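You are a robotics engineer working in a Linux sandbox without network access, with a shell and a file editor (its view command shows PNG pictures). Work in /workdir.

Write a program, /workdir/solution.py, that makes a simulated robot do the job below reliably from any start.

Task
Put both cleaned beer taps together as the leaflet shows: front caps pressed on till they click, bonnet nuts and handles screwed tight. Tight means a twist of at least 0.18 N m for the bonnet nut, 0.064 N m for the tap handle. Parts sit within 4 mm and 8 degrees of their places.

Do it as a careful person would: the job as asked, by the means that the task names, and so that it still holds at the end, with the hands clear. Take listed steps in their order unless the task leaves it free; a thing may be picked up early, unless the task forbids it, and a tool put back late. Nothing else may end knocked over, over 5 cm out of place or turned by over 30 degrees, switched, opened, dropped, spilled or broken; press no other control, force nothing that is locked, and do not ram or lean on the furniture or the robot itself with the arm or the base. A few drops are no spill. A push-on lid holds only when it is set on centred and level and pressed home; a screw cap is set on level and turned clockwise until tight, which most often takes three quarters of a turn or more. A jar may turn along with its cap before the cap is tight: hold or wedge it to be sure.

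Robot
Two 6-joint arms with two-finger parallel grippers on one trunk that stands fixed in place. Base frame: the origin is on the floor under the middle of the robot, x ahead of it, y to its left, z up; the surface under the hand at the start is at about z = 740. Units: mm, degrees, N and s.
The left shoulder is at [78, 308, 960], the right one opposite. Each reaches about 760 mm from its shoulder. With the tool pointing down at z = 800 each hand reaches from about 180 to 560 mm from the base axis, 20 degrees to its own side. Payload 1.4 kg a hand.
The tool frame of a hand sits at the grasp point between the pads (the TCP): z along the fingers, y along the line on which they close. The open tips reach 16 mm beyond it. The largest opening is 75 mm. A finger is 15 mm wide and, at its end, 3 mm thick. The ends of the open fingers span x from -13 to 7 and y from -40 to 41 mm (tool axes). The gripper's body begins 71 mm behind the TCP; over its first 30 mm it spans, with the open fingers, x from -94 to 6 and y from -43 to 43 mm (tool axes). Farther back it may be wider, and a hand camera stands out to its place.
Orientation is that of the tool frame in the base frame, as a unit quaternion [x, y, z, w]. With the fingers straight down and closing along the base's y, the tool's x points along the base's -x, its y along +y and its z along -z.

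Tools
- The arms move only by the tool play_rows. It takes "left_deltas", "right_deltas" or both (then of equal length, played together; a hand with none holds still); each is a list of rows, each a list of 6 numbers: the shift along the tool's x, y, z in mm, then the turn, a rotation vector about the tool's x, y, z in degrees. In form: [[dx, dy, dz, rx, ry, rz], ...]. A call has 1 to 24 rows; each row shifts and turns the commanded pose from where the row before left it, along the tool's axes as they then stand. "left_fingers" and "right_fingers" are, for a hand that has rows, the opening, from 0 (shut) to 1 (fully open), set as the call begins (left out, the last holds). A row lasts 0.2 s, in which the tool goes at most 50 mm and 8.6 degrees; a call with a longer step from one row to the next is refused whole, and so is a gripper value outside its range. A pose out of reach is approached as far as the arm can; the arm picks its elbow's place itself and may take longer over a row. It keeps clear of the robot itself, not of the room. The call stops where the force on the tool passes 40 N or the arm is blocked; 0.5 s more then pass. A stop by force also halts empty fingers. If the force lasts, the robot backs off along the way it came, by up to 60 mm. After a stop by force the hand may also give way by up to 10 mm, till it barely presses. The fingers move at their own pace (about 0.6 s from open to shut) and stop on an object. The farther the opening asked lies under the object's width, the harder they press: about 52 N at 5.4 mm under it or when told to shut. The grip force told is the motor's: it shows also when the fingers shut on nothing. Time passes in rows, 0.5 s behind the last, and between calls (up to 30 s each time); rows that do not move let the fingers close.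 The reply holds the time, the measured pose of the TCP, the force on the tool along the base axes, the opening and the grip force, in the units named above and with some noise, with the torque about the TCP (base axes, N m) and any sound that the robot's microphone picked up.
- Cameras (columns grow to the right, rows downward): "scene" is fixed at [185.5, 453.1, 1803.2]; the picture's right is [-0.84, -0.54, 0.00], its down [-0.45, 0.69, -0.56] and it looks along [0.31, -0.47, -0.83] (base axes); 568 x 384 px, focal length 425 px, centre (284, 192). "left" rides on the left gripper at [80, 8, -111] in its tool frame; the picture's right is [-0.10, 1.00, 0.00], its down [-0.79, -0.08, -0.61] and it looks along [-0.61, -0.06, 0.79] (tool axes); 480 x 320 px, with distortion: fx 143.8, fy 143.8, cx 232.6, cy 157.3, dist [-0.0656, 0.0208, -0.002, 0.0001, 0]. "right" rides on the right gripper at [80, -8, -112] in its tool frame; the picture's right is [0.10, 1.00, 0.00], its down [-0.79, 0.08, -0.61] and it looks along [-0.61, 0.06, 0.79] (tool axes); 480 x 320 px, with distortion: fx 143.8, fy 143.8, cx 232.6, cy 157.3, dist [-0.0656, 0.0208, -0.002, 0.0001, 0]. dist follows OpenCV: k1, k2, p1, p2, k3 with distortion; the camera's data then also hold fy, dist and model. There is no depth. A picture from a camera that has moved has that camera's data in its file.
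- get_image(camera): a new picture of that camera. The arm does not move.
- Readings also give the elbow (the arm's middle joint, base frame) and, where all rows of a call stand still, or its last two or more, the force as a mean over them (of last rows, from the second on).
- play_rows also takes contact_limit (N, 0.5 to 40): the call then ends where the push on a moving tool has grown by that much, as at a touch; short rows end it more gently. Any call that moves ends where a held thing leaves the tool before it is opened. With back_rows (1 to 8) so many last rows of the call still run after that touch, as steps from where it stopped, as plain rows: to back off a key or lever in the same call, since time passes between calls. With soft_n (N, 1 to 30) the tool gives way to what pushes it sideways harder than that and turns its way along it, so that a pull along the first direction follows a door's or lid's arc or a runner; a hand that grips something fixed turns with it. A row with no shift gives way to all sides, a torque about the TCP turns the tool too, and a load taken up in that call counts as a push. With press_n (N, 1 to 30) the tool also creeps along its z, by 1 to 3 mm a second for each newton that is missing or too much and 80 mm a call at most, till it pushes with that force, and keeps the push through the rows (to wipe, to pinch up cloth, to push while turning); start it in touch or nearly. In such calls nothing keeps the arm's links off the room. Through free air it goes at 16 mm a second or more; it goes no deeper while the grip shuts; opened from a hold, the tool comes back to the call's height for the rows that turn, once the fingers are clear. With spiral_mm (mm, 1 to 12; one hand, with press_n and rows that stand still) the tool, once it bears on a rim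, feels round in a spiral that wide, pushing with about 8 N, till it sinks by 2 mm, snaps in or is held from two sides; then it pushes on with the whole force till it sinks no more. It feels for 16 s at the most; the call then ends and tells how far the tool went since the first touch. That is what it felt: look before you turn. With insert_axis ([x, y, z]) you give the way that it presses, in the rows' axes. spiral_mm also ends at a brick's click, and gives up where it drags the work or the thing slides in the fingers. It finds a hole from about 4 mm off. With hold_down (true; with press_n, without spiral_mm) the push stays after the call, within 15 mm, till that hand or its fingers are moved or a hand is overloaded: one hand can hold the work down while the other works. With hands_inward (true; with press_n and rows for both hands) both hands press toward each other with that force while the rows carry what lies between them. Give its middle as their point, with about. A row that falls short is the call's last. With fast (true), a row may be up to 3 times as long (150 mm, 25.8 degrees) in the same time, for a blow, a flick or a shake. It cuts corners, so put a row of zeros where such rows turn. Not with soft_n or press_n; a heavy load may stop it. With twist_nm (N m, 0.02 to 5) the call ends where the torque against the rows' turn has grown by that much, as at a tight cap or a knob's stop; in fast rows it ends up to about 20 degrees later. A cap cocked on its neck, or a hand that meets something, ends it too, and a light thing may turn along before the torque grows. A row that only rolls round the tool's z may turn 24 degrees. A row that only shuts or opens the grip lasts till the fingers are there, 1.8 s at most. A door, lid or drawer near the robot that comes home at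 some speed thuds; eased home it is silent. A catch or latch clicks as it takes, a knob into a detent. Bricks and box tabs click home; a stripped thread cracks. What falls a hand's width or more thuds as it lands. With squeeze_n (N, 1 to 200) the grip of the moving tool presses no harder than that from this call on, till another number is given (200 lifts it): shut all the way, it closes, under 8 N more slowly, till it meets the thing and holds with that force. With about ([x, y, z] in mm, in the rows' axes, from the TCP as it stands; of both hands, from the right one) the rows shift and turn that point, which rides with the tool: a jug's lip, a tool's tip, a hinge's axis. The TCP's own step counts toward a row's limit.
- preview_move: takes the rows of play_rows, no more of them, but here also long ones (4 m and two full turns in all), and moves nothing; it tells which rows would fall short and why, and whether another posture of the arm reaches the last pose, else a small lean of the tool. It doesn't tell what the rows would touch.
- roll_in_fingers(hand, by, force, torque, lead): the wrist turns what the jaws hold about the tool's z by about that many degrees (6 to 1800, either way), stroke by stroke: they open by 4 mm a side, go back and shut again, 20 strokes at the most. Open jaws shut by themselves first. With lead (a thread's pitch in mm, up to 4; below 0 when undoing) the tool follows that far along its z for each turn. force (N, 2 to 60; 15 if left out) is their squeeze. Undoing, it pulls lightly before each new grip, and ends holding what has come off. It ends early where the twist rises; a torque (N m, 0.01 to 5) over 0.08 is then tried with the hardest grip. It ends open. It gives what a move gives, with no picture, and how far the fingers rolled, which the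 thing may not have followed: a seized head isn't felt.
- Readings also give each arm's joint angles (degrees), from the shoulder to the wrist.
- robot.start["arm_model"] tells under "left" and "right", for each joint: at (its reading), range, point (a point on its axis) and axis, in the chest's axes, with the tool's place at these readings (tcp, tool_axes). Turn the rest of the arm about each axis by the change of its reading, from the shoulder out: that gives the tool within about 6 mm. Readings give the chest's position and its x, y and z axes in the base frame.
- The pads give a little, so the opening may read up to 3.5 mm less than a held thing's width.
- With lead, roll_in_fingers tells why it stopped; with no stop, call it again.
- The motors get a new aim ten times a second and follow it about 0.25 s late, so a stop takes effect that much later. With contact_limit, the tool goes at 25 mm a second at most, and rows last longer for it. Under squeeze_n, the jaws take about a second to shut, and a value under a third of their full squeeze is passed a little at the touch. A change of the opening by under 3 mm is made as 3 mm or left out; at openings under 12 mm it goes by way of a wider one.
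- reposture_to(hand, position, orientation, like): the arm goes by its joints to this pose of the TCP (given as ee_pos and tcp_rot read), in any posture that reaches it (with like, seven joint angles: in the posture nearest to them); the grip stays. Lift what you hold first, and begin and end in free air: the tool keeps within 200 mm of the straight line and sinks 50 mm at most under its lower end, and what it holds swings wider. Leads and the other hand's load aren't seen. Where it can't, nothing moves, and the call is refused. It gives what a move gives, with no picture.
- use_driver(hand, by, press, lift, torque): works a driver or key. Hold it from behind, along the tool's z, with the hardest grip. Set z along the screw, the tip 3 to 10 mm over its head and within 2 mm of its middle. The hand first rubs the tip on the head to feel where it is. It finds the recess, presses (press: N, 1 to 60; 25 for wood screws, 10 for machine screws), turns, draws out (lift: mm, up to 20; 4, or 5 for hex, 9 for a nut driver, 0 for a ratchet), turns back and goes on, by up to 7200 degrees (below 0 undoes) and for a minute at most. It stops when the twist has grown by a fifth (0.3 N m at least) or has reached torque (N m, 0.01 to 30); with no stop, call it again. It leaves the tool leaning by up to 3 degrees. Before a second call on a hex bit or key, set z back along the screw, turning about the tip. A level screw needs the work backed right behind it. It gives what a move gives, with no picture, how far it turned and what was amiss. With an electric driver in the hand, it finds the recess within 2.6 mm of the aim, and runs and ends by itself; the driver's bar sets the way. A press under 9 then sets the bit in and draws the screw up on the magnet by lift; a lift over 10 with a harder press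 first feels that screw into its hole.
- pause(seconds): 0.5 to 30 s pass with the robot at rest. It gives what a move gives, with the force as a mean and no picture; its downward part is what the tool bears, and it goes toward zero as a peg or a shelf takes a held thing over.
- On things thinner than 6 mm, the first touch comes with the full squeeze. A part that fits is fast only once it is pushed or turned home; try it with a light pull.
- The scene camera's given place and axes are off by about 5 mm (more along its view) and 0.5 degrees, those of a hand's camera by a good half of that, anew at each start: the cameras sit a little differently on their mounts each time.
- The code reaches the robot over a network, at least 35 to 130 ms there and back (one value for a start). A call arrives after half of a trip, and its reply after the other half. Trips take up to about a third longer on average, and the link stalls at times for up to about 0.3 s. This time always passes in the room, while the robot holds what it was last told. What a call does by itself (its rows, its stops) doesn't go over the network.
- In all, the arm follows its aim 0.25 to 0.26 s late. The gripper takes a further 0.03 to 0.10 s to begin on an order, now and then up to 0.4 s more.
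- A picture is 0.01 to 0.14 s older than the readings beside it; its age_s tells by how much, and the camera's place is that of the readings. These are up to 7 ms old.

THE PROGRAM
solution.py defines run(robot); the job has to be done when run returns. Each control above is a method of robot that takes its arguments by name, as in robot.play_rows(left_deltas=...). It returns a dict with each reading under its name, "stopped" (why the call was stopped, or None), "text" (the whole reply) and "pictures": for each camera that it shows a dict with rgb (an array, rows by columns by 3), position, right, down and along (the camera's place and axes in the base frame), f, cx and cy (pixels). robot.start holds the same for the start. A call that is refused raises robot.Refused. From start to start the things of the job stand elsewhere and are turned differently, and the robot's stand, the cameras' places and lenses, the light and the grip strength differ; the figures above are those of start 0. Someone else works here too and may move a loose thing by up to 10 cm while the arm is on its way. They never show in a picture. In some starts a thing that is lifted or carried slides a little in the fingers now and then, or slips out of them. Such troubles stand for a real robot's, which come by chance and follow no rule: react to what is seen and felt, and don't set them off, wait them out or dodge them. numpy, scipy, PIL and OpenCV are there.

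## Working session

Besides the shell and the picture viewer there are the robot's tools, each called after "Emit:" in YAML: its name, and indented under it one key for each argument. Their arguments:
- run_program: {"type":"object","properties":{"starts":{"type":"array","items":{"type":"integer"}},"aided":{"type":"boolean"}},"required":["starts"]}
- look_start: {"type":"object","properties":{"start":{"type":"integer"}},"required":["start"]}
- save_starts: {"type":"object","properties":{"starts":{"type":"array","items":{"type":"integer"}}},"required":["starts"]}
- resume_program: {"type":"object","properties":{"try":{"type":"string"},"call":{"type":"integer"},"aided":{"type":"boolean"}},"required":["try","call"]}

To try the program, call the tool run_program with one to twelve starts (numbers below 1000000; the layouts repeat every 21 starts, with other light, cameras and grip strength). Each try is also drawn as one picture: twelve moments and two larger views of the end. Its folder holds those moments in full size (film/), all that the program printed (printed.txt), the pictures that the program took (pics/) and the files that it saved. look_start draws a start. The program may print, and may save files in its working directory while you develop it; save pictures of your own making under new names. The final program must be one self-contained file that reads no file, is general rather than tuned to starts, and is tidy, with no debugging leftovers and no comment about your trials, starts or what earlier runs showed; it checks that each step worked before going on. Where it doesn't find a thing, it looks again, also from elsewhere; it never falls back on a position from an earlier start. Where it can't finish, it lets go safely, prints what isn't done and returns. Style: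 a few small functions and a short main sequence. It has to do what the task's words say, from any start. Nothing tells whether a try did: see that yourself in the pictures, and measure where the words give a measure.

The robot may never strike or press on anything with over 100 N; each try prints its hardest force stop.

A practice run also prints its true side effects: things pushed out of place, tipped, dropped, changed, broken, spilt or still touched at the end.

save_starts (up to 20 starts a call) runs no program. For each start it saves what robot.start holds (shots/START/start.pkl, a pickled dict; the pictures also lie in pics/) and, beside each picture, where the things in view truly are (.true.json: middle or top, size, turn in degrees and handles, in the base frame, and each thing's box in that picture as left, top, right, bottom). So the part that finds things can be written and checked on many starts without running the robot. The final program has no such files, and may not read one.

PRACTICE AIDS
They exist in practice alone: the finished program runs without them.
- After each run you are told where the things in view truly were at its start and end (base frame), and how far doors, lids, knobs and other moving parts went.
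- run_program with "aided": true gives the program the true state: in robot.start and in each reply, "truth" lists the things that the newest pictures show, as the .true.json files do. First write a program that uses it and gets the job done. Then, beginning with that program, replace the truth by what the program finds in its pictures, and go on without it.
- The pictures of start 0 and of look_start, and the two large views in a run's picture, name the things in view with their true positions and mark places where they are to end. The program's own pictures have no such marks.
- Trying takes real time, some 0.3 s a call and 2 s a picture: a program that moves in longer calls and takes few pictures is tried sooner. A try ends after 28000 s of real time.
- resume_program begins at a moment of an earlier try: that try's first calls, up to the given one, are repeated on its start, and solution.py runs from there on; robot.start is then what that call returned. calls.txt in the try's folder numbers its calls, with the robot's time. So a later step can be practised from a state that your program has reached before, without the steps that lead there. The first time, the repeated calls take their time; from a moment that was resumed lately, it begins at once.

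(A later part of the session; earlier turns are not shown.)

```bash
cd /workdir && cat src/models.py src/find.py
```

```text
# ---------------------------------------------------------------- the station, the parts and the gripper
# The station's frame has its origin on the table, midway between the taps' necks; x points away from the robot.

LEFT, RIGHT = 1, -1
TAP_Y, BORE_Z, NECK_TOP, SPIGOT_X = 58, 100.5, 126.5, -29
BAR_TOP, SLOT_X, SLOT_Y = 128, 55.1, 112
TRAY_Y, TRAY_TOP = 300, 10
UNSEEN = (ANY, 0)


def span(middle, half):
    return middle - half, middle + half


def station_side(side):
    y, tray = side * TAP_Y, side * TRAY_Y
    return [
        box((-175, 54.7), span(tray, 100), (1, TRAY_TOP), NOT_GREEN),
        box(span(-60, 11.9), span(tray + 60, 11.9), (9, 30.3), ANY, .7),
        box(span(12, 9.8), span(tray - 40, 14.8), (9, 28.3), ANY, .7),
        box((-144, -106.5), span(tray + 60, 3.5), (9, 21.5), ANY, .5),
        rod((12, tray + 60, 9), (12, tray + 60, 22), 3.5, *UNSEEN, sides=8),
        box(span(-123, 12), span(tray, 9), (9, 17), *UNSEEN),
        rod((55, side * 100, 5), (55, side * 100, 76), 9, ANY, .3),
        box(span(SLOT_X, 3.5), span(side * SLOT_Y, 7.7), (BAR_TOP - 1, BAR_TOP + .2)),
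        rod((35.3, y, BORE_Z), (41, y, BORE_Z), 17.1, ANY, .5),
        rod((-21.3, y, BORE_Z), (36, y, BORE_Z), 13.9),
        rod((SPIGOT_X + 1, y, BORE_Z), (-20, y, BORE_Z), 9.7, ANY, .5),
        rod((SPIGOT_X, y, BORE_Z), (-27, y, BORE_Z), 8.2),
        rod((0, y, BORE_Z), (0, y, NECK_TOP), 12),
        rod((0, y, NECK_TOP - 1), (0, y, NECK_TOP + .2), 9, ANY, .5),
        rod((21.3, y, 90), (4.8, y, 46), 6, ANY, .5),
        box((15, 37), (y + side * 14, y + side * 32), (82, 105), *UNSEEN)]


STATION = Shape([box((-8.6, 91.1), span(0, 140), (1.5, 5.5), ANY, .7), box((40.2, 70), span(0, 134.7), (74.8, BAR_TOP))]
                + station_side(LEFT) + station_side(RIGHT))


def turned(profile, *look):
    """Convex body of revolution about z, from pairs of a height and a radius."""
    rings = [rod(Z * a, Z * b, (r, s)).corners for (a, r), (b, s) in zip(profile, profile[1:])]
    return Solid(np.unique(np.vstack(rings).round(6), axis=0), *look)


def hole(at, radius):
    return rod(Z * at * .9, Z * (at + np.sign(at) * .2), radius, DARK)


class Kind:
    """A kind of part; it goes on along its -z. It lies at one of the tilts; a round one looks alike all round its z."""

    def __init__(self, name, solids, width, tilts, round=True):
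        self.name, self.shape, self.width, self.tilts, self.round = name, Shape(solids), width, tilts, round
        self.like, self.corners = (self,), np.vstack([s.corners for s in solids])
        self.half = self.corners[:, 2].max().round()
        heights = np.linspace(-self.half + width / 4, self.half - width / 4, 5)
        self.balls = np.array([(0, 0, z, min(width * .6, 25)) for z in heights])


BRASS = vec(.9, .1, -1)
PISTON = Kind("piston", [box(span(0, 5.5), span(0, 5.5), (-26, 15), BRASS), rod(Z * 14, Z * 34, 3.5, ANY, .6),
                         rod(Z * -25.9, Z * -34, (5.3, 1.5), ANY, .5), box((4, 5.7), span(0, 2.5), (-7.5, .5), DARK)], 11, [90], False)
CAP = Kind("front cap", [turned([(10, 11), (8, 13.2), (-10, 13.2)]), hole(-10, 10.3)], 26.5, [0, 90, 180])
LEVER = Kind("ball lever", [rod(Z * -6, Z * 34, 3.9), rod(Z * -34, Z * -16, 2.5, ANY, .5),
                            turned([(-11 - 8 * np.cos(a), 8 * np.sin(a)) for a in np.linspace(.35, 2.65, 7)])], 8, [84])
WASHER = Kind("ball washer", [rod(Z * -6, Z * 6, 8), hole(6, 4.4), hole(-6, 4.4)], 16, [0, 90])
NUT = Kind("bonnet nut", [turned([(-11, 16.2), (8.5, 16.2), (11, 14)]), hole(11, 4.6), hole(-11, 12.3)], 32.5, [0, 90, 180])
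COLLAR = Kind("brass collar", [rod(Z * -6, Z * 6, 10), hole(6, 4.6), hole(-6, 4.6)], 20, [0, 90])
HANDLE = Kind("tap handle", [turned([(-47, 8), (28, 12.8), (38, 12.5), (44, 9.5), (47, 5)]), hole(-47, 4.3)], 20, [86.5])
BADGE = Kind("badge", [rod((-3, 0, 10.7), (3, 0, 10.7), 24.8, sides=32), box(span(0, 2.8), span(0, 7), (-35.5, -12))],
             49.6, [90], False)
RINGS = WASHER.like = COLLAR.like = WASHER, COLLAR
CUPS = NUT.like = CAP.like = NUT, CAP
KEYED = PISTON, LEVER, BADGE
AHEAD = spin(-Y * 90)

PAD = vec(1, 0, 9)
FINGER = [(7, 16, 1.5), (-3.5, 16, 1.5), (7, -14, 6.3), (-29, -14, 3), (7, -54, 22.5), (-60, -54, 20)]


@functools.lru_cache(None)
def gripper(opening):
    """What the gripper hides from its own camera."""
    solids = [box((-96, 10), span(0, 46), (-92, -68), *UNSEEN), rod((-44, 0, -220), (-44, 0, -90), 31, *UNSEEN, sides=10),
              box((-96, 10), span(0, opening / 2 + 27), (-74, -52), *UNSEEN)]
    for side, piece in itertools.product((LEFT, RIGHT), (FINGER[:4], FINGER[2:])):
        solids.append(Solid([(x, side * (opening / 2 + y), z) for x, z, thick in piece for y in (0, thick)], *UNSEEN))
    return Shape(solids)


def gripper_edges(side):
    """The edges that the open gripper shows to its own camera; the right one mirrors the left."""
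    both = [[(7.6, 36.4, 8.7), (7.6, 39.3, -43.3)], [(-8.9, 36.9, 8.7), (-40.9, 38.4, -29.3)],
            [(7.6, 38.7, 14.7), (7.6, 43.8, -13.7), (7.6, 60, -53), (7.6, 60.7, -61.3)]]
    lines = both + [np.multiply(line, (1, -1, 1)) for line in both] + [
        [(-38.5, 27.4, -86), (-38.5, 27.4, -108)], [(-35, -26.6, -86), (-35, -26.6, -108)],
        [(3, -56, -66.8), (-29, -56, -66.8)], [(7.1, -2, -74.7), (7.1, -22, -74.7)], [(7.1, 5, -64.6), (7.1, 26, -64.6)]]
    return Shape([], [edge(*np.multiply(ends, (1, side, 1))) for line in lines for ends in zip(line, line[1:])])


@functools.lru_cache(None)
def hand_balls(side, opening):
    """Balls (x, y, z, radius) that cover the hand: fingers, slide, motor, and the camera on its rod."""
    finger = [(x, 1, 15, 1) for x in (6, 1.5, -2.5)] + [(x, 1.5, 8, 2) for x in (5, -1, -8)] + [(x, 2, 0, 3) for x in (4, -5, -14)]
    finger += [(x, 3, -10, 4) for x in (3, -10, -22)] + [(x, 4.5, -22, 6) for x in (2, -15, -31)]
    finger += [(x, 7, -37, 9) for x in (-1, -22, -42)] + [(x, 11, -57, 12) for x in range(-2, -90, -20)]
    balls = [(x, way * (opening / 2 + y), z, r) for x, y, z, r in finger for way in (1, -1)]
    balls += [(x, y, -80, 12) for x in range(-4, -90, -20) for y in (-33, -11, 11, 33) if x in (-4, -84) or abs(y) > 20]
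    balls += [(-44, 0, z, 30) for z in range(-100, -190, -20)] + [(-44, 0, -220, 42)]
    return np.array(balls + [(x, side * 5, -120, 9) for x in range(-5, 70, 16)] + [(86, side * 8, -120, 17)], float)


# ---------------------------------------------------------------- finding the station and the loose parts

TABLE_Z = 740
CELL = 2


def grid(x, y):
    return np.stack(np.meshgrid(np.arange(*x, CELL), np.arange(*y, CELL), 0., indexing="ij"), -1)[:, :, 0]


GRID = grid((-256, 280), (-580, 580))


def ground(points):
    """Height of the table, the tray or the plate under each point."""
    x, y = points[..., 0], abs(points[..., 1])
    return TRAY_TOP * ((abs(x + 60) < 115) & (abs(y - TRAY_Y) < 100)) + 5.5 * ((abs(x - 41.2) < 50) & (y < 140))


def disc(radius):
    return cv2.getStructuringElement(cv2.MORPH_ELLIPSE, (radius // CELL * 2 + 1,) * 2)


def log_colours(picture, points):
    return np.log(picture.colours(picture.pixels(points)).clip(0) + 15)


def find_station(picture):
    """The station's pose in the robot's frame, from the gaps that its trays and plate leave in the green mat."""
    area, near = grid((50, 950), (-850, 750)) + Z * (TABLE_Z + 8), grid((-240, 140), (-480, 480))
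    colours = log_colours(picture, area)
    green = (colours[..., 1] - np.maximum(colours[..., 0], colours[..., 2])).clip(0, .17)
    green = (green - cv2.blur(green, (45, 45))) * picture.inside(picture.pixels(area))
    best = (0, None)
    for yaw in range(-16, 17, 4):
        mat = np.float32(ground(near @ turn(Z * yaw)) == 0)
        _, score, _, (j, i) = cv2.minMaxLoc(cv2.matchTemplate(green, mat - cv2.blur(mat, (45, 45)), cv2.TM_CCORR))
        best = max(best, (score, frame(area[i, j] - near[0, 0] - Z * 8, turn(Z * yaw))), key=lambda b: b[0])
    pose = Match([picture], STATION, best[1], np.diag([6, 6, 1, .3, .3, 1.5])).pose
    return frame((*pose[:2, 3], TABLE_Z), turn(Z * turn_of(pose[:3, :3])))


class Part:
    def __init__(self, kind, pose, support=1., evidence=0.):
        self.kind, self.pose, self.support, self.evidence = kind, pose, support, evidence
        self.in_hand, self.gripped, self.misses = None, None, 0
        self.fitted, self.sure = False, self.in_holder

    @property
    def place(self):
        return self.pose[:3, 3]

    @property
    def in_holder(self):
        return self.kind.half > 20 and self.place[2] - ground(self.place) > 15

    def overlaps(self, other):
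        return any(a.kind.shape.gaps(local(a.pose, [b.place]), 50)[0] < b.kind.balls[0, 3] / 2 for a, b in ((self, other), (other, self)))


class Map:
    """The bench from above. walls: the distance of each cell from large things that stand on the mat."""

    def __init__(self, pictures):
        heights = ground(GRID)
        floor, mat = GRID + Z * heights[..., None], heights == 0
        surfaces = [cv2.erode(np.uint8(heights == h), disc(2)) for h in np.unique(heights)]
        self.layers, bare = [], ~mat
        for picture in pictures:
            sight = unit(floor - picture.eye)
            seen = picture.inside(picture.pixels(floor)) & (sight[..., 2] < -.33)
            seen[seen] = ~picture.screened(floor[seen] + sight[seen] * 1.5 + Z * 2)
            colours = log_colours(picture, floor)
            light, hue = sum(self.contrast(colours, np.float32(seen * surface)) for surface in surfaces)
            weight = seen * sum(surfaces) * -sight[..., 2] ** 3 * (picture.f / norm(floor - picture.eye)) ** 2
            self.layers.append((np.float32(sight / sight[..., 2:])[..., 1::-1], np.float32(weight), light, hue))
            green = colours @ vec(-.5, 1, -.5)
            bare |= seen & (green > .42 * np.percentile(np.r_[green[seen & mat], .3], 70))
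        large = cv2.morphologyEx(np.uint8(~bare & (GRID[..., 0] > 55)), cv2.MORPH_OPEN, disc(30))
        self.walls = cv2.distanceTransform(1 - large, cv2.DIST_L2, 5).clip(0, 200) * CELL

    @staticmethod
    def contrast(colours, mask):
        """How much each cell of a surface differs in light and in hue from the surface around it."""
        trust = mask
        for size in ((51, 51), (41, 41), (25, 25)):
            change = colours - cv2.blur(colours * trust[..., None], size) / (cv2.blur(trust, size)[..., None] + 1e-6)
            light = change @ np.full(3, 1 / 3, np.float32)
            hue = norm(change - light[..., None])
            trust = mask / (1 + ((np.maximum(light, -.7 * light) ** 2 + 9 * hue ** 2) / .15 ** 2) ** 2)
        return mask * np.array([light, hue])

    def solid(self, height, dark):
        """How surely something fills each cell at this height; dark weighs what is darker than the ground."""
        cells, sums = np.float32((GRID - GRID[0, 0])[..., 1::-1]), 0
        for slope, weight, light, hue in self.layers:
            odd = np.maximum((1 - dark) * light, -dark * light) ** 2 + (4 * hue) ** 2
            sums = sums + cv2.remap(np.dstack([weight * np.log(.05 + odd / (odd + .05)), weight]),
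                                    (cells - height * slope) / CELL, None, cv2.INTER_LINEAR)
        return np.exp((sums[..., 0] - .03) / (sums[..., 1] + .01))

    def blobs(self, kind, rests, height, dark):
        """The poses in which a part would fill a blob, the likeliest first."""
        solid, scores = self.solid(height, dark), []
        for rest in rests:
            inner = np.zeros((2 * int(kind.half / CELL) + 17,) * 2, np.float32)
            for piece in kind.shape.solids:
                cells = apply(rest, piece.corners)[:, 1::-1] / CELL + len(inner) // 2
                cv2.fillConvexPoly(inner, cv2.convexHull(np.int32(cells * 16)), 1, shift=4)
            outer = cv2.dilate(inner, disc(8)) - inner
            scores.append(cv2.filter2D(solid, -1, inner / inner.sum() - outer / outer.sum()))
        scores = np.float32(scores) * (self.walls > 8)
        best = scores.max(0)
        peaks = np.argwhere((best == cv2.dilate(best, disc(14))) & (best > .08))
        return [resting(kind, rests[scores[:, i, j].argmax()], GRID[i, j]) for i, j in sorted(peaks, key=lambda p: -best[tuple(p)])]


def rests(kind, step, on_edge=False):
    """The ways in which a part can lie, at headings a step apart; a ring may lean on an edge."""
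    return [spin(Z * yaw) @ spin(-Y * tilt) for tilt in kind.tilts + [35] * (on_edge and kind in RINGS)
            for yaw in range(0, 1 if tilt % 180 == 0 else 180 if kind in RINGS and tilt == 90 else 360, step)]


def resting(kind, rest, place):
    return shifted(rest, vec(*place[:2], ground(place) - apply(rest, kind.corners)[:, 2].min()))


def locate(pictures, kind, pose, spread, **options):
    """The part of this kind that rests near this pose."""
    upright = abs(pose[2, 2]) > .995
    freedom = (1, 1, .2, .3, .3, .001 if kind.round else 1) if upright else (1, 1, .7, 1.5, 1.5, 4 if kind.half < 20 else 2)
    match = Match(pictures, kind.shape, pose, np.diag(freedom) * spread, **options)
    return Part(kind, match.pose, match.support, (match.support - .22) * match.seen ** .5)


def track(pictures, kind, pose, shifts, turns, pivot=None):
    """The match of a part near this pose in pictures from one side, where only shifts across the line of sight show."""
    ray = unit(pose[:3, 3] - pictures[-1].eye)
    return Match(pictures, kind.shape, pose, block_diag((np.eye(3) - np.outer(ray, ray)) @ shifts, np.eye(3) * turns), pivot)


def identify(pictures, kind, pose):
    """The part that fits best where one like this seemed to be."""
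    place = pose[:3, 3]
    if kind in RINGS + CUPS:
        on_edge = len(set(ground(place + 11 * np.array([X, Y, -X, -Y])))) > 1
        guesses = [(k, resting(k, rest, place)) for k in kind.like for rest in rests(k, 30 if k is CAP else 45, on_edge)]
    elif place[2] - ground(place) < 15:
        guesses = [(kind, nudged(pose, vec(*pose[:3, 2] * along, 0, 0, yaw))) for along in (-14, 0, 14) for yaw in (0, 180)]
    else:
        guesses = [(kind, nudged(pose, vec(0, 0, 0, 0, 0, yaw))) for yaw in ((0,) if kind.round else (-15, 0, 15))]
    pictures = [p for p in pictures if p.inside(p.pixels(place), 8) and not p.screened(place[None] + Z * 5)[0]]
    pictures = [p.toward(place, 15 + kind.half) for p in sorted(pictures, key=lambda p: norm(p.eye - place))[:4]]
    rough = [locate(pictures, *guess, 3 + kind.half / 20, most=240, limits=(16, 3)) for guess in guesses]
    fine = [locate(pictures, part.kind, part.pose, 1.5) for part in sorted(rough, key=lambda part: -part.evidence)[:3]]
    return max(fine, key=lambda part: part.evidence)


def holders(side):
    """Where the parts stand that have a holder on the tray."""
    y = side * TRAY_Y
    return [(PISTON, frame((-130, y + 60, 27)) @ AHEAD), (LEVER, frame((-60, y + 60, 48))),
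            (HANDLE, frame((12, y + 60, 57))), (BADGE, frame((12, y - 40, 47)))]


def find_parts(pictures, known):
    """The walls on the bench, and the known parts with those that the pictures show."""
    parts = list(known)

    def missing(kind):
        return max(2 * len(kind.like) - sum(part.kind in kind.like for part in parts), 0)

    def add(candidates, least):
        for part in sorted(candidates, key=lambda part: -part.evidence):
            if part.support > least and missing(part.kind) and not any(map(part.overlaps, parts)):
                parts.append(part)
                for picture in pictures:
                    picture.screens.append((part.kind.shape, part.pose, 1))

    add([identify(pictures, kind, pose) for kind, pose in holders(LEFT) + holders(RIGHT) if missing(kind)], .3)
    bench_map = Map(pictures)
    for most, least in ((10, .42), (36, .3)):
        candidates = []
        for kind, height, dark in ((COLLAR, 8, .1), (CAP, 21, 0), (HANDLE, 7, .7), (PISTON, 7, .1), (LEVER, 7, .1), (BADGE, 5, .3)):
            if missing(kind):
                poses = bench_map.blobs(kind, rests(kind, 15) if kind.half > 20 else [np.eye(4)], height, dark)
                poses = [pose for pose in poses if not any(map(Part(kind, pose).overlaps, parts))]
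                candidates += [identify(pictures, kind, pose) for pose in poses[:most]]
        add(candidates, least)
    return bench_map.walls, parts
```

```bash
cd /workdir && cat src/vision.py src/aid.py src/e14.py mk.sh st.sh
```

```text
# ---------------------------------------------------------------- shapes, and matching them to pictures

ANY, NOT_GREEN, BRIGHT, DARK = vec(0, 0, 0), vec(1.5, -3, 1.5), vec(.4, .2, .4), vec(-.3, -.4, -.3)


def edge(a, b, n1=X, n2=-X, cue=ANY, trust=1.):
    """Marks along the edge from a to b between faces with the normals n1 and n2; without those, a bare line."""
    a, b = np.array(a, float), np.array(b, float)
    n = int(norm(b - a) / 1.2) + 1
    return np.c_[a + (b - a) * (np.arange(n)[:, None] + .5) / n, np.tile(np.r_[(b - a) / n, n1, n2, cue, trust], (n, 1))]


class Solid:
    """Convex solid. cue: colour weights that are higher inside its outline than outside; trust: weight of its edges."""

    def __init__(self, corners, cue=ANY, trust=1.):
        self.corners, self.cue, self.trust = np.array(corners, float), cue, trust
        hull = ConvexHull(self.corners)
        self.planes = np.unique(hull.equations.round(5), axis=0)
        marks = []
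        for i, j in zip(*np.nonzero(hull.neighbors > np.arange(len(hull.neighbors))[:, None])):
            a, b = hull.points[np.delete(hull.simplices[i], j)]
            n1, n2 = hull.equations[[i, hull.neighbors[i, j]], :3]
            if n1 @ n2 < .9999:
                marks.append(edge(a, b, n1, n2, cue, trust))
        self.marks = np.vstack(marks)


def box(x, y, z, *look):
    return Solid(list(itertools.product(x, y, z)), *look)


def rod(a, b, radii, *look, sides=20):
    """Cylinder or cone from a to b."""
    a, b = np.array(a, float), np.array(b, float)
    u, v = np.linalg.svd([b - a])[2][1:]
    ring = np.array([u * np.cos(t) + v * np.sin(t) for t in np.arange(sides) * 2 * np.pi / sides])
    radii = np.broadcast_to(radii, 2)
    return Solid(np.vstack([a + radii[0] * ring, b + radii[1] * ring]), *look)


class Shape:
    """Rigid set of solids and bare lines."""

    def __init__(self, solids, lines=()):
        self.solids = solids
        self.marks = np.vstack([np.zeros((0, 16))] + [s.marks for s in solids if s.trust] + list(lines))
        self.balls = np.reshape([np.r_[s.corners.mean(0), norm(s.corners - s.corners.mean(0)).max()] for s in solids], (-1, 4))

    def hides(self, eye, points, margin):
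        """Which points lie behind a solid grown by margin."""
        hidden = np.zeros(len(points), bool)
        rays, centres = unit(points - eye), self.balls[:, :3] - eye
        near = (centres ** 2).sum(1) - np.maximum(rays @ centres.T, 0) ** 2 < (self.balls[:, 3] + 2 * abs(margin)) ** 2
        for i in np.flatnonzero(near.any(0)):
            planes, chosen = self.solids[i].planes, near[:, i]
            a = (planes[:, :3] @ eye + planes[:, 3] - margin)[:, None]
            b = planes[:, :3] @ points[chosen].T + planes[:, 3:] - margin
            t = a / (a - b + 1e-9)
            enter = np.where(a > 0, np.where(b < 0, t, 2), 0).max(0)
            hidden[chosen] |= enter < np.where((a < 0) & (b > 0), t, 1).min(0)
        return hidden

    def gaps(self, points, most):
        """Distance of each point from the solids, told up to most."""
        gaps = np.full(len(points), float(most))
        near = cdist(self.balls[:, :3], points) < self.balls[:, 3:] + most
        for i in np.flatnonzero(near.any(1)):
            planes, chosen = self.solids[i].planes, near[i]
            gaps[chosen] = np.minimum(gaps[chosen], (planes[:, :3] @ points[chosen].T + planes[:, 3:]).max(0))
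        return gaps


class Picture:
    """A picture with its camera's pose; screens lists the (shape, pose, margin) that block parts of the view."""

    def __init__(self, shot):
        self.rgb = shot["rgb"].astype(np.float32)
        self.pose = frame(shot["position"], Rotation.from_matrix(np.transpose([shot["right"], shot["down"], shot["along"]])).as_matrix())
        self.f, self.centre = shot["f"], vec(shot["cx"], shot["cy"])
        self.dist = np.array(shot.get("dist", np.zeros(5)), float)
        self.screens = []

    @property
    def eye(self):
        return self.pose[:3, 3]

    def pixels(self, points):
        """Where the points show; far outside for those that the lens cannot see."""
        c = (points - self.eye) @ self.pose[:3, :3]
        depth = np.maximum(c[..., 2], np.hypot(c[..., 0], c[..., 1]) / 2.6)
        x, y = c[..., 0] / depth, c[..., 1] / depth
        k1, k2, p1, p2, k3 = self.dist
        r2 = x * x + y * y
        g = 1 + r2 * (k1 + r2 * (k2 + r2 * k3))
        return self.centre + self.f * np.stack([x * g + 2 * p1 * x * y + p2 * (r2 + 2 * x * x),
                                                y * g + p1 * (r2 + 2 * y * y) + 2 * p2 * x * y], -1)

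    def inside(self, uv, border=3):
        return ((uv > border) & (uv < vec(*self.rgb.shape[1::-1]) - 1 - border)).all(-1)

    def screened(self, points):
        hidden = np.zeros(len(points), bool)
        for shape, pose, margin in self.screens:
            hidden |= shape.hides(local(pose, self.eye), local(pose, points), margin)
        return hidden

    def toward(self, point, radius):
        """The picture with only those screens that matter near this point."""
        view = copy.copy(self)
        view.screens = [(shape, pose, margin) for shape, pose, margin in self.screens
                        if shape.hides(local(pose, self.eye), local(pose, [point]), radius)[0]]
        return view

    def colours(self, uv):
        flat = uv.reshape(len(uv), -1, 2).astype(np.float32)
        return cv2.remap(self.rgb, flat, None, cv2.INTER_CUBIC, borderMode=cv2.BORDER_REPLICATE).reshape(uv.shape[:-1] + (3,))

    def outline(self, shape, pose, most):
        """Visible edge points of a shape: places, pixels, outward normals in the picture, cues and trusts."""
        eye, m = local(pose, self.eye), shape.marks
        sight = unit(eye - m[:, :3])
        facing = np.c_[(sight * m[:, 6:9]).sum(1), (sight * m[:, 9:12]).sum(1)]
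        rim = facing[:, 0] * facing[:, 1] < 0
        keep = rim | ((facing.min(1) > 0) & ((m[:, 6:9] * m[:, 9:12]).sum(1) < .8))
        m, rim = m[keep], rim[keep]
        points = apply(pose, m[:, :3])
        uv = self.pixels(points)
        along = self.pixels(apply(pose, m[:, :3] + m[:, 3:6] * .1)) - uv
        length = norm(along) * 10 * self.inside(uv)
        spacing = max(1.5, length.sum() / most)
        i = np.flatnonzero(np.diff(np.cumsum(length) // spacing, prepend=0))
        i = i[~(shape.hides(eye, m[i, :3], -.1) | self.screened(points[i]))]
        normals = unit(along[i])[:, ::-1] * (1, -1)
        outward = self.pixels(apply(pose, m[i, :3] + .1 * (m[i, 6:9] + m[i, 9:12]))) - uv[i]
        normals *= np.where((outward * normals).sum(1) < 0, -1, 1)[:, None]
        return points[i], uv[i], normals, m[i, 12:15] * rim[i, None], m[i, 15] * np.where(rim[i], 1, .6) * spacing / 1.5

    def edges_across(self, uv, normals, cues, reach):
        """Offsets and strengths of the clearest edges on each normal."""
        s = np.arange(-reach - 2, reach + 2.01, .5)
        sideways = normals[:, None, None, ::-1] * (1, -1) * vec(-1, 0, 1)[:, None]
        strip = self.colours(uv[:, None, None] + s[:, None, None] * normals[:, None, None] + sideways)
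        profile = strip.mean(2)
        slope = gaussian_filter1d(profile, 1.1, axis=1, order=1) * 2
        size = np.where(cues.any(1)[:, None], -(slope * cues[:, None]).sum(2), norm(slope) / 1.7)
        askew = (norm(strip[:, :, 2] - strip[:, :, 0]) / 2 / (norm(slope) + 3)) ** 2
        contrast = np.maximum(size - 1.5, 0) / (profile.mean(2) + 40)
        a, b, c = size[:, :-2], size[:, 1:-1], size[:, 2:]
        strength = (contrast / (contrast + .05) * np.exp(-askew / .3))[:, 1:-1] * ((b > a) & (b >= c))
        offset = s[1:-1] + .25 * (a - c) / np.minimum(a - 2 * b + c, -1e-6)
        best = np.argsort(-strength, 1)[:, :2 + int(reach / 4)]
        return np.take_along_axis(offset, best, 1), np.take_along_axis(strength, best, 1)


def align(A, offsets, strengths, trust, seeds, widths):
    """Climbs from each seed x to where the shifts A x meet edges; gives the best x, its score and the edges' weights."""
    x = seeds
    squares = (A[:, :, None] * A[:, None]).reshape(len(A), -1)
    for width in widths:
        miss = offsets - (x @ A.T)[..., None]
        pull = strengths * np.exp(-.5 * np.minimum((miss / width) ** 2, 50))
        total = pull.sum(2) + .15
        weight = (1 - .15 / total) * trust
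        score = np.log(total / .15) @ trust - (x ** 2).sum(1) / 2
        H = (weight @ squares).reshape(len(x), x.shape[1], -1) / width ** 2 + np.eye(x.shape[1])
        g = ((pull * miss).sum(2) / total * trust) @ A / width ** 2 - x
        x = x + np.linalg.solve(H, g[..., None])[..., 0]
    best = score.argmax()
    return x[best], score[best], weight[best]


class Match:
    """Pose of a shape from its edges in pictures. The columns of freedom are the steps by which it may be off."""

    def __init__(self, pictures, shape, pose, freedom, pivot=None, most=700, limits=(24, 5, 1.5)):
        self.pose, self.step, self.support, self.seen, self.score = pose, np.zeros(6), 0, 0, 0
        self.information = np.zeros((6, 6))
        pivot = pose[:3, 3] if pivot is None else pivot
        x = np.zeros(freedom.shape[1])
        for limit in limits:
            views = [(p,) + p.outline(shape, self.pose, most / len(pictures) * (.6 if limit > 5 else 1)) for p in pictures]
            views = [v for v in views if len(v[1])]
            if not views:
                return
            J = np.vstack([self.shifts(p, points, uv, normals, pivot + self.step[:3]) for p, points, uv, normals, *_ in views])
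            A = J @ freedom
            spread = np.percentile(norm(A), 80)
            reach = np.clip(np.ceil(3 * spread), 1.5, limit)
            offsets, strengths = map(np.vstack, zip(*[p.edges_across(uv, normals, cues, reach) for p, _, uv, normals, cues, _ in views]))
            trust = np.concatenate([v[-1] for v in views])
            self.seen = trust.sum()
            trust = trust * min(.5, 100 / trust.sum())
            seeds = x + RANDOM.normal(size=(1 + int(8 * reach) * (limit > 5), len(x))) * 1.2
            seeds[0] = x
            widths = np.r_[np.geomspace(max(reach / 4, .6), .6, 8), .5, .5]
            x, self.score, weight = align(A, offsets + (A @ x)[:, None], strengths, trust, seeds, widths)
            self.step = freedom @ x
            self.pose = nudged(pose, self.step, pivot)
        self.information = J.T @ (J * weight[:, None]) / .5 ** 2
        self.support = weight.sum() / trust.sum()
        self.views, self.weight = views, weight / trust

    @staticmethod
    def shifts(picture, points, uv, normals, pivot):
        """How far each edge point moves along its normal for a unit step of the shape."""
        slope = ((picture.pixels(points + .05 * np.eye(3)[:, None]) - uv) * normals).sum(2).T / .05
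        return np.c_[slope, np.radians(np.cross(points - pivot, slope))]




# ================================================================ dev only
import pickle, time, traceback, zlib, base64
KINDS = {'valve piston': PISTON, 'front cap': CAP, 'ball lever': LEVER, 'ball washer': WASHER, 'bonnet nut': NUT, 'brass collar': COLLAR, 'tap handle': HANDLE, 'beer badge': BADGE, 'water badge': BADGE}
BYNAME = {k.name: k for k in KINDS.values()}
class Cap(Exception): pass
class Rec:
    cap = 2300
    def __init__(s, robot):
        s._r = robot; s.start = robot.start; s.n = 0; s.Refused = robot.Refused; s.log = []; s.lines = []; s.states = {}; s.truth = robot.start.get('truth', []); s.t = 0; s.O = None
    def __getattr__(s, name):
        f = getattr(s._r, name)
        def g(**kw):
            if s.n > s.cap: raise Cap()
            try: r = f(**kw)
            except s.Refused as e: say('REFUSED', name, e); raise
            s.n += 1; s.t = r.get('time_s', s.t); s.truth = r.get('truth', s.truth)
            s.log.append((s.n, name, kw, {k: v for k, v in r.items() if k != 'pictures'}))
            odd = [l for l in r.get('text', '').splitlines() if not l.startswith(('left', 'right', 'time_s', 'chest'))] if name != 'get_image' else []
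            if odd or r.get('stopped'): say('   !', name, r.get('stopped'), *odd)
            return r
        return g
    def save(s):
        pickle.dump(dict(log=s.log, O=s.O, states=s.states, start={k: v for k, v in s.start.items() if k != 'pictures'}), open('log.pkl', 'wb'))
        open('dev.txt', 'w').write('\n'.join(s.lines) + '\n')
def fmt(v, n=1): return '[' + ' '.join(f'{x:.{n}f}' for x in np.ravel(v)) + ']'
def ang(T): return f"y{np.degrees(np.arctan2(T[1,2],T[0,2])):.0f}p{np.degrees(np.arccos(-T[2,2])):.0f}r{np.degrees(np.arcsin(T[2,1])):.0f}{'F' if T[2,0]>0 else ''}"
def say(*a): REC.lines.append(f'{REC.n} {REC.t:.0f}s ' + ' '.join(map(str, a)))
def origin(truth):
    lv = [t['centre'] for t in truth if t['name'] == 'ball lever']
    return np.array([lv[0][0] + 60, lv[0][1] - (360 if lv[0][1] > 0 else -240), 740.]) if lv else None
def tr(P, place=None):
    place = P.place if place is None else place
    T = [t for t in REC.truth if KINDS.get(t['name']) in P.kind.like]
    if not T or REC.O is None: return '-'
    t = min(T, key=lambda t: norm(t['centre'] - REC.O - place))
    return f"T{'' if KINDS[t['name']] is P.kind else t['name']}{fmt(t['centre'] - REC.O, 0)}y{t['yaw']:.0f}t{t.get('tilt', 0):.0f}"
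def wrap(owner, name, after=None, before=None):
    f = owner[name] if isinstance(owner, dict) else getattr(owner, name)
    def g(*a, **k):
        if before: before(*a, **k)
        r = f(*a, **k)
        if after: after(r, *a, **k)
        return r
    owner.__setitem__(name, g) if isinstance(owner, dict) else setattr(owner, name, g)
def state(b, steps):
    idx = lambda p: b.parts.index(p) if p in b.parts else None
    return copy.deepcopy(dict(n=REC.n, O=REC.O, left=len(steps), walls=zlib.compress(np.uint8(b.walls.clip(0, 250)).tobytes()), surveys=b.surveys, stale=b.stale,
        parts=[dict(vars(p), kind=p.kind.name) for p in b.parts], seat=idx(steps[0][1].part) if steps else None,
        arms={s: dict({k: v for k, v in vars(a).items() if k not in ('robot', 'reply')}, chain=vars(a.chain), model={k: v for k, v in vars(a.model).items() if k != 'chain'}, held=idx(a.held)) for s, a in b.arms.items()}))
def revive(st, robot):
    def make(c, d, **k):
        o = c.__new__(c); o.__dict__.update(d, **k); return o
    b = make(Bench, dict(surveys=st['surveys'], stale=st['stale'], walls=np.float32(np.frombuffer(zlib.decompress(st['walls']), np.uint8)).reshape(GRID.shape[:2])))
    b.parts = [make(Part, d, kind=BYNAME[d['kind']]) for d in st['parts']]; b.arms = {}
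    for s, d in st['arms'].items():
        chain = make(Chain, d['chain'])
        b.arms[s] = make(Arm, d, robot=robot, chain=chain, model=make(Calibration, d['model'], chain=chain), held=None if d['held'] is None else b.parts[d['held']])
    steps = leaflet()[len(leaflet()) - st['left']:]
    if st['seat'] is not None: steps[0][1].part = b.parts[st['seat']]
    return b, steps
def trace():
    G = globals()
    def pic(p, b, a, *at):
        REC.log[-1][3]['pic'] = (a.name, p.pose, a.pose, a.width, a.model.support, [(q.kind.name, q.pose, q in at) for q in b.parts])
        if a.model.support < .4: say('   unplaced', a.name, f'{a.model.support:.2f}')
    wrap(Bench, 'look', pic)
    wrap(Bench, 'survey', lambda r, b: say('survey', *[f'{p.kind.name.split()[-1]}{fmt(p.place, 0)}{p.support:.2f}' for p in b.parts if not p.fitted]))
    wrap(Bench, 'inspect', lambda r, b, p: say('  inspect', p.kind.name, 'sure' if p.sure else 'GONE', fmt(p.place), fmt(p.pose[:3, 2], 2), f'{p.support:.2f}', tr(p)))
    wrap(G, 'plan_fetch', lambda r, b, p, s: say('  plan', f'{r.cost:.1f}', r.arm and (r.arm.name + ' ' + f'w{r.grip.hold.width} ' + ('' if norm(r.grip.away - Z * 30) < 1 else fmt(r.grip.away, 0)) + ang(r.pose @ r.grip.tool) + ('' if r.target is s else ' DETOUR ' + fmt(r.target.pose[:3, 3], 0) + fmt(r.target.pose[:3, 2])))))
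    wrap(G, 'grasp', lambda r, a, k, sq=200: sq == 200 and say('  grasp', a.width, fmt(apply(a.pose, PAD))))
    wrap(G, 'put_down', lambda r, b, a, spots: say('  put down', ang(a.pose), fmt(REC.part.place, 0), fmt(REC.part.pose[:3, 2])), lambda b, a, spots: setattr(REC, 'part', a.held))
    wrap(G, 'pick', lambda r, b, p, pl: setattr(p, 'g0', p.gripped) or say('  picked', fmt(p.place), tr(p), 'Gerr', fmt(step_to(inv(pl.grip.tool), p.in_hand))))
    def watched(m, b, a):
        p = a.held; old = getattr(p, 'g0', p.gripped); p.g0 = p.gripped
        if old is not p.gripped: say('   SLID', fmt(step_to(old, p.gripped)), fmt(p.place), tr(p))
        T = [t for t in REC.truth if KINDS.get(t['name']) is p.kind]
        if T and REC.O is not None:
            t = min(T, key=lambda t: norm(t['centre'] - REC.O - p.place)); tilt = np.degrees(np.arccos(p.pose[2, 2]))
            e, dt = (t['centre'] - REC.O - p.place) @ a.pose[:3, :3], t.get('tilt', 0) - (abs(tilt - 90) if p.kind is PISTON else tilt)
            if norm(e) > 3 or abs(dt) > 5: say('   OFF', fmt(e), f'tilt {dt:.0f}', f'{m.support:.2f}')
        REC.watch = f'{m.support:.2f}'
    wrap(Bench, 'watch', watched)
    wrap(G, 'aim', lambda r, b, a, goal, tip: say('  aim', fmt(step_to(goal @ frame(tip), a.held.pose @ frame(tip))), REC.watch, fmt(a.held.place), tr(a.held), ang(a.pose)))
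    def inserted(r, b, a, s): say('  in' if r else '  NOT IN', fmt(step_to(s.pose(), a.pose @ a.held.in_hand)[:3]))
    wrap(G, 'insert', inserted)
    wrap(Arm, 'withdraw', None, lambda a: a.held and a.exit and a.held.place[2] > 90 and say('   out from', fmt((a.pose @ a.held.in_hand)[:3, 3])))
    wrap(G, 'check', lambda r, b, a, p, T: say('  check', tr(p), REC.match))
    wrap(G, 'cramped', lambda r, b: r and say('cramped', *[p.kind.name + fmt(p.place, 0) for p in r]))
    wrap(Match, '__init__', lambda r, m, *a, **k: setattr(REC, 'match', f'{m.support:.2f} {fmt(m.step[:3])}'))
    wrap(G, 'plan_strokes', lambda r, *a: say('  strokes', r[0].name, ang(r[1][0]), len(r[1])))
    def ran(r, a, path, relax=True):
        if not relax:
            if 'twist' not in REC.lines[-1]: say('  twist')
            REC.lines[-1] += f" {a.reply[a.name + '_wrist_torque'][2] * 100:.0f}"
    wrap(Arm, 'run', ran)
    wrap(G, 'push_home', lambda r, b, s: say('  pushed', tr(s.part)))
    wrap(G, 'recover', None, lambda b: say('TROUBLE', REC.trouble, REC.match))
    wrap(Trouble, '__init__', lambda r, t, *a: setattr(REC, 'trouble', a and a[0]))
def begin(robot):
    global REC
    REC = Rec(robot); REC.match = REC.trouble = ''; trace()
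    if 'STATES' not in globals():
        REC.O = origin(REC.truth); return Bench(REC), leaflet()
    now = robot.start if 'left_ee_pos' in robot.start else robot.pause(seconds=.5)
    sts = pickle.loads(zlib.decompress(base64.b64decode(STATES)))
    key = min(sts, key=lambda k: sum(norm(d['q'] - np.array(now[d['name'] + '_joint angles'])[JOINTS]) for d in sts[k]['arms'].values()))
    st = sts[key]; REC.n, REC.O = st['n'] + (now is not robot.start), st['O']; print('from', key)
    b, steps = revive(st, REC)
    for a in b.arms.values(): a.read(now)
    return b, steps
def run(robot):
    t = time.time()
    try:
        bench, steps = begin(robot); stop = globals().get('STOP', 99)
        if 'STATES' not in globals(): attempt(bench, make_room)
        while steps and stop:
            REC.states[len(leaflet()) - len(steps)] = state(bench, steps); say(f'#{len(leaflet()) - len(steps)}', steps[0][0].__name__, steps[0][1].name)
            if not attempt(bench, *steps[0]): print('NOT DONE', steps[0][1].name); say('NOT DONE', REC.trouble); break
            steps.pop(0); stop -= 1
        for arm in sorted(bench.arms.values(), key=lambda arm: not arm.held): attempt(bench, clear_hand, arm)
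        say('END')
    except Cap: print('CAP'); say('CAP')
    except Exception: traceback.print_exc(); say(traceback.format_exc())
    REC.save(); print('real', round(time.time() - t), 'cpu', round(time.process_time()))

def run(robot):
    try:
        bench, steps = begin(robot); bench.survey(); high = int(abs(robot.start['left_ee_pos'][0]) * 10) % 2
        for kind in (LEVER, BADGE, PISTON):
            for side in (LEFT, RIGHT):
                seat = Seat(kind, side)
                try:
                    part = min([p for p in bench.parts if p.kind is kind], key=lambda p: -side * p.place[1])
                    if part.place[1] * side < 0: continue
                    plan = plan_fetch(bench, part, seat); arm = plan.arm; pick(bench, part, plan)
                    if (side > 0) == high:
                        T = placing_held(bench, arm, seat)[1] @ seat.offer(inv(part.in_hand), -seat.lift)
                        bench.route(arm, shifted(nudged(arm.pose, step_to(arm.pose, T) * RANDOM.uniform(.3, .7)), vec(-40, 0, 30)))
                    else: arm.line(shifted(arm.pose, -Z * 8), 5)
                    say('DROP', kind.name, fmt((arm.pose @ part.in_hand)[:3, 3]))
                    arm.fingers(arm.width + 12); arm.held = part.in_hand = None; bench.parts.remove(part)
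                    arm.line(shifted(arm.pose, vec(-30, 0, 60)), 20)
                except Trouble as t: say('TROUBLE', t); recover(bench)
        bench.survey(); T = {}
        for n, name, kw, r in REC.log[-40:]:
            for t in r.get('truth', []):
                if KINDS.get(t['name']) in KEYED: T[t['name'], tuple(np.round(t['centre'], -1))] = t
        for t in T.values():
            kind, c = KINDS[t['name']], t['centre'] - REC.O; part = Part(kind, frame(c))
            arm = min(bench.arms.values(), key=lambda arm: norm(part.place - apply(arm.model.base, arm.chain.points[0]))); n = REC.n
            if c[2] > -5: [bench.look(arm, *bench.parts) for view in NEAR_VIEWS if bench.glance(arm, part.place, 120 + kind.half, *view)]
            say('NEAR', n, t); print(t['name'], fmt(c, 0), round(t['yaw']), round(t.get('tilt', 0)), end='; ')
    except Exception: traceback.print_exc()
    REC.save()
#!/bin/sh
cd /workdir/src; for f in base vision models arm move find bench plan job "$@"; do cat $f.py; done > ../solution.py; cd ..; python3 -c "import ast;ast.parse(open('solution.py').read())" && wc -l solution.py
#!/usr/bin/env python3
"""st.sh RUN STEP [RUN STEP ...] [stop=N]"""
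import sys,pickle,zlib,base64
out={};A=[a for a in sys.argv[1:] if '=' not in a];stop=[a[5:] for a in sys.argv if a.startswith('stop=')]
for run,k in zip(A[::2],A[1::2]):
    st=out[f'{run}#{k}']=pickle.load(open(f'/workdir/runs/{run}/log.pkl','rb'))['states'][int(k)];print(run,k,'call',st['n'])
open('/workdir/src/st.py','w').write('\nSTATES = %r\n'%base64.b64encode(zlib.compress(pickle.dumps(out)))+''.join(f'STOP = {s}\n' for s in stop))
```

```bash
cd /workdir && for s in 105 107 110 115 118 119 121 122; do echo "== $s"; grep -v "NEAR\|survey" runs/032_start$s/dev.txt | grep -i "TROUBLE\|unplaced\|!\|REFUSED" | cut -c1-200 | head -8; done; echo; grep -v NEAR runs/032_start122/dev.txt | cut -c1-250 | head -30
```

```text
== 105
69 118s    ! play_rows None heard: thud
== 107
55 106s    ! play_rows None heard: thud
92 159s    ! play_rows None heard: thud
132 216s    ! play_rows None heard: thud
== 110
51 99s    ! play_rows None heard: thud
82 146s    ! play_rows None heard: thud
== 115
50 92s    ! play_rows None heard: thud
87 150s    ! play_rows None heard: thud
== 118
68 131s    ! play_rows None heard: thud
107 191s    ! play_rows None heard: thud
146 246s    ! play_rows None heard: thud
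== 119
50 93s    ! play_rows None heard: thud
85 146s    ! play_rows None heard: thud
== 121
57 97s    ! play_rows None heard: thud
96 154s    ! play_rows None heard: thud
== 122
35 65s TROUBLE a pose is out of reach
35 65s TROUBLE a pose is out of reach 0.13 [0.7 0.3 -0.5]
54 88s    ! play_rows None heard: thud
95 148s    ! play_rows None heard: thud
97 152s TROUBLE a pose is out of reach
97 152s TROUBLE a pose is out of reach 0.64 [-0.1 -0.1 0.0]
114 172s    ! play_rows None heard: thud

34 53s survey handle[12 -240 58]0.74 badge[12 260 48]0.70 handle[12 360 58]0.74 badge[13 -340 48]0.68 piston[-130 -239 28]0.60 piston[-130 360 28]0.57 lever[-60 360 47]0.55 lever[-61 -240 49]0.53 nut[-60 301 22]0.56 collar[-79 58 5]0.65 nut[-58 -299 
34 53s   plan 4.6 left w8 y-30p50r0
35 65s TROUBLE a pose is out of reach
35 65s TROUBLE a pose is out of reach 0.13 [0.7 0.3 -0.5]
37 66s   plan 3.7 right w8 y0p45r0
50 82s   grasp 6.6 [-60.4 -240.3 71.2]
52 85s   picked [-61.0 -240.4 48.7] T[-59 -240 77]y-90t0 Gerr [0.6 0.0 0.2 -0.0 0.5 0.0]
53 87s DROP ball lever [-67.4 -140.8 161.6]
54 88s    ! play_rows None heard: thud
56 91s   plan 7.0 right w49.6 y8p57r10
67 107s   grasp 48.0 [10.7 259.0 58.9]
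69 109s   picked [12.1 259.9 47.7] T[13 260 78]y-90t0 Gerr [-0.3 0.0 1.6 0.0 -0.6 -0.0]
70 111s DROP badge [11.3 260.2 64.8]
72 115s   plan 4.2 right w49.6 y-0p50r0
90 140s   grasp 48.4 [10.7 -339.9 58.8]
93 144s   picked [12.5 -340.3 47.4] T[14 -341 79]y-90t0 Gerr [-0.4 0.0 1.6 -0.0 -0.4 -0.0]
94 147s DROP badge [-7.4 -220.5 159.7]
95 148s    ! play_rows None heard: thud
96 150s   plan 5.1 left w11 y-2p44r-4
97 152s TROUBLE a pose is out of reach
97 152s TROUBLE a pose is out of reach 0.64 [-0.1 -0.1 0.0]
99 154s   plan 3.9 right w11 y4p41r3
110 167s   grasp 9.9 [-140.3 -240.2 27.6]
112 169s   picked [-129.5 -239.9 28.1] T[-129 -241 59]y-91t3 Gerr [-0.9 0.0 0.2 0.0 -0.1 0.0]
113 171s DROP piston [-148.1 -163.5 107.6]
114 172s    ! play_rows None heard: thud
```

```bash
cd /workdir && for s in 105 118; do echo "== $s"; grep -v "NEAR\|survey" runs/032_start$s/dev.txt | cut -c1-150 | head -40; done; cat src/../dev.py | head -70
```

```text
== 105
34 54s   plan 4.2 left w8 y-20p50r-1
46 85s   grasp 6.6 [-60.3 359.9 70.0]
49 88s   picked [-60.2 360.0 47.7] T[-60 359 77]y-90t1 Gerr [-0.3 0.0 0.8 -0.0 0.4 -0.0]
50 90s DROP ball lever [-61.0 360.4 68.2]
52 93s   plan 3.7 right w8 y11p44r1
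65 112s   grasp 6.7 [-60.1 -241.3 70.6]
67 114s   picked [-60.2 -240.5 48.0] T[-60 -241 77]y-90t1 Gerr [-0.1 0.0 0.6 -0.0 0.0 0.0]
68 117s DROP ball lever [-63.5 -132.1 164.8]
69 118s    ! play_rows None heard: thud
70 120s   plan 5.4 left w49.6 y1p61r0
87 145s   grasp 48.5 [10.8 260.2 58.6]
90 148s   picked [12.3 260.1 47.7] T[13 260 77]y-90t0 Gerr [-1.0 0.0 1.1 0.0 0.1 -0.0]
91 150s DROP badge [11.7 260.5 67.6]
93 154s   plan 4.1 right w49.6 y1p51r0
107 175s   grasp 48.5 [11.7 -341.3 58.5]
109 177s   picked [12.9 -340.4 47.2] T[12 -340 76]y-90t0 Gerr [-0.3 0.0 1.2 0.0 -1.0 -0.0]
110 179s DROP badge [-13.6 -267.5 140.1]
112 182s   plan 4.7 left w11 y-11p38r-8
123 198s   grasp 9.9 [-141.4 360.1 27.4]
125 200s   picked [-130.4 359.6 28.0] T[-129 360 58]y-90t7 Gerr [-1.0 0.0 0.2 0.0 -0.7 0.0]
127 203s DROP piston [-132.1 360.6 48.4]
129 206s   plan 4.4 right w11 y15p41r12
143 226s   grasp 9.9 [-139.4 -240.8 28.5]
145 228s   picked [-129.1 -239.4 27.7] T[-129 -241 57]y-90t10 Gerr [0.2 0.0 0.9 -0.0 0.0 -0.0]
146 230s DROP piston [-153.8 -184.1 98.5]
== 118
34 55s   plan 3.9 left w8 y-10p44r-0
44 97s   grasp 6.7 [-58.9 360.8 69.6]
47 100s   picked [-59.3 359.9 47.5] T[-59 360 78]y-90t1 Gerr [-0.8 0.0 1.0 -0.0 -0.5 0.0]
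48 102s DROP ball lever [-59.8 360.2 69.2]
50 105s   plan 3.8 right w8 y18p45r-2
64 125s   grasp 6.4 [-59.1 -240.5 70.6]
66 127s   picked [-60.1 -240.4 47.9] T[-59 -240 78]y-90t1 Gerr [0.8 0.0 0.1 0.0 0.3 0.0]
67 130s DROP ball lever [-65.6 -139.3 162.3]
68 131s    ! play_rows None heard: thud
69 133s   plan 4.0 left w49.6 y0p50r-0
79 150s   grasp 48.4 [11.1 259.6 59.0]
81 152s   picked [12.1 259.9 48.0] T[14 259 79]y-90t0 Gerr [-0.4 0.0 1.2 -0.0 -0.4 0.0]
82 154s DROP badge [9.7 259.3 68.4]
85 158s   plan 4.0 right w49.6 y-0p51r0
103 184s   grasp 48.4 [11.6 -339.7 59.3]
105 187s   picked [11.8 -340.0 47.6] T[13 -341 77]y-90t1 Gerr [0.7 0.0 0.9 0.0 -0.7 -0.0]
106 190s DROP badge [-2.4 -203.4 170.8]
107 191s    ! play_rows None heard: thud
109 194s   plan 4.5 left w11 y1p39r1
121 212s   grasp 9.9 [-141.0 360.0 28.4]
123 214s   picked [-130.3 359.9 27.8] T[-130 360 57]y-90t0 Gerr [-0.1 0.0 0.7 0.0 -0.2 -0.0]
124 216s DROP piston [-132.2 360.5 48.3]
127 220s   plan 4.6 right w11 y1p33r1
141 240s   grasp 9.9 [-139.6 -239.9 28.0]
143 242s   picked [-129.9 -239.7 28.0] T[-129 -240 58]y-91t0 Gerr [0.2 0.0 -0.6 -0.0 -0.5 0.0]
145 245s DROP piston [-148.3 -168.3 105.0]
146 246s    ! play_rows None heard: thud
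import pickle,numpy as np,cv2,glob,json,sys,time
np.set_printoptions(precision=2,suppress=True,linewidth=200)
def load(run): return pickle.load(open(f'/workdir/runs/{run}/log.pkl','rb'))
def use(*names,g=None):
    g=sys._getframe(1).f_globals if g is None else g
    for n in names: exec(compile(open(f'/workdir/src/{n}.py').read(),f'src/{n}.py','exec'),g)
def show(pic,items,sc=3,crop=None,flip=True,most=3000):
    """items: (shape,pose[,colour]) outlines over the picture"""
    im=np.clip(pic.rgb[...,::-1],0,255).astype(np.uint8)
    x0,y0,x1,y1=crop or (0,0,im.shape[1],im.shape[0])
    M=np.array([[1/sc,0,x0+.5/sc-.5],[0,1/sc,y0+.5/sc-.5]])
    im=cv2.warpAffine(im,M,(int((x1-x0)*sc),int((y1-y0)*sc)),flags=cv2.INTER_CUBIC|cv2.WARP_INVERSE_MAP)
    for it in items:
        o=pic.outline(it[0],it[1],most)
        for u in (o[1]-(x0,y0)+.5)*sc-.5: cv2.circle(im,tuple(int(round(a*8)) for a in u),3,it[2] if len(it)>2 else (0,0,255),-1,cv2.LINE_AA,3)
    return np.ascontiguousarray(im[::-1,::-1]) if flip else im
def around(pic,p,w,h=None):
    u=pic.pixels(np.array(p,float)).round().astype(int);h=h or w
    return (u[0]-w,u[1]-h,u[0]+w,u[1]+h)
def label(im,t): cv2.putText(im,str(t),(3,14),0,.5,(0,255,255),1); return im
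def sheet(ims,cols,out='/workdir/pics/a.png'):
    from mont import mont
    mont(ims,out,1,cols)
def pics(run,tag=None,side=None,g=None):
    g=sys._getframe(1).f_globals if g is None else g
    D=load(run);out=[]
    for n in D['notes']:
        if n[1]=='pic' and tag in(None,n[3]) and side in(None,n[2]):
            r=D['log'][n[0]-1][2];p=g['Picture'](r['pictures'][n[2]]);p.given=p.pose;p.pose=n[4];p.tool=n[5];p.width=n[6];p.note=n;p.truth=r.get('truth');p.side=n[2];p.tag=n[3];p.run=run
            p.screens=[(g['gripper'](round(p.width)),p.tool,1)];out.append(p)
    return out
def ortho(pic,O,u,v,ur,vr,sc=6,step=10,gain=None):
    """view of plane O+a*u+b*v, a right, b up, with grid"""
    a=ur[0]+(np.arange(int((ur[1]-ur[0])*sc))+.5)/sc;b=vr[1]-(np.arange(int((vr[1]-vr[0])*sc))+.5)/sc
    P=np.array(O,float)+a[None,:,None]*np.array(u,float)+b[:,None,None]*np.array(v,float)
    uv=pic.pixels(P).astype(np.float32)
    im=cv2.remap(pic.rgb[...,::-1],uv,None,cv2.INTER_LANCZOS4)
    im=(np.clip(im/255,0,1)**(gain or .7)*255).astype(np.uint8)
    for A in range(int(np.ceil(ur[0]/step))*step,int(ur[1])+1,step):
        x=int(round((A-ur[0])*sc));cv2.putText(im,str(A),(x-10,im.shape[0]-3),0,.35,(0,255,255),1)
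        for B in range(int(np.ceil(vr[0]/step))*step,int(vr[1])+1,step):
            y=int(round((vr[1]-B)*sc));cv2.drawMarker(im,(x,y),(0,0,255),0,5)
    for B in range(int(np.ceil(vr[0]/step))*step,int(vr[1])+1,step):
        cv2.putText(im,str(B),(1,int((vr[1]-B)*sc)+4),0,.35,(0,255,255),1)
    return im
def allpics(g,runs=('009_start0','009_start2','009_start4','009_start13')):
    return [p for r in runs for p in pics(r,g=g)]
def db(name='db.pkl'):
    g=sys._getframe(1).f_globals;out=[];G={}
    for d in pickle.load(open('/workdir/'+name,'rb')):
        p=g['Picture'].__new__(g['Picture']);p.__dict__.update(d);p.rgb=p.rgb.astype(np.float32)
        w=round(p.width);G[w]=G.get(w) or g['gripper'](w);p.screens=[(G[w],p.tool,3)];out.append(p)
    return out
def best(P,pt,direction,n=3,power=3,pad=25):
    """pictures that see pt from about this direction, near"""
    pt=np.array(pt,float);d=np.array(direction,float);d/=np.linalg.norm(d);sc=[]
    Q=pt+pad*np.array([[0,0,0],[1,0,0],[-1,0,0],[0,1,0],[0,-1,0],[0,0,1],[0,0,-1]])
    for p in P:
        v=p.eye-pt;r=np.linalg.norm(v)
        ok=p.inside(p.pixels(Q)).all() and not p.screened(Q).any()
        sc.append(ok*max(0,v@d/r)**power/r)
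    return [P[i] for i in np.argsort(sc)[::-1][:n]]

def things(p,g=None):
    g=sys._getframe(1).f_globals if g is None else g
    K={k.name:k for k in g.values() if type(k).__name__=='Kind'}
    return [(K[n].shape,T,(0,255,0)) for n,T in p.note[8]]
def survey(run):
    g=sys._getframe(1).f_globals;P=pics(run,g=g)
    for p in P: p.screens.append((g['STATION'],np.eye(4),-1))
```

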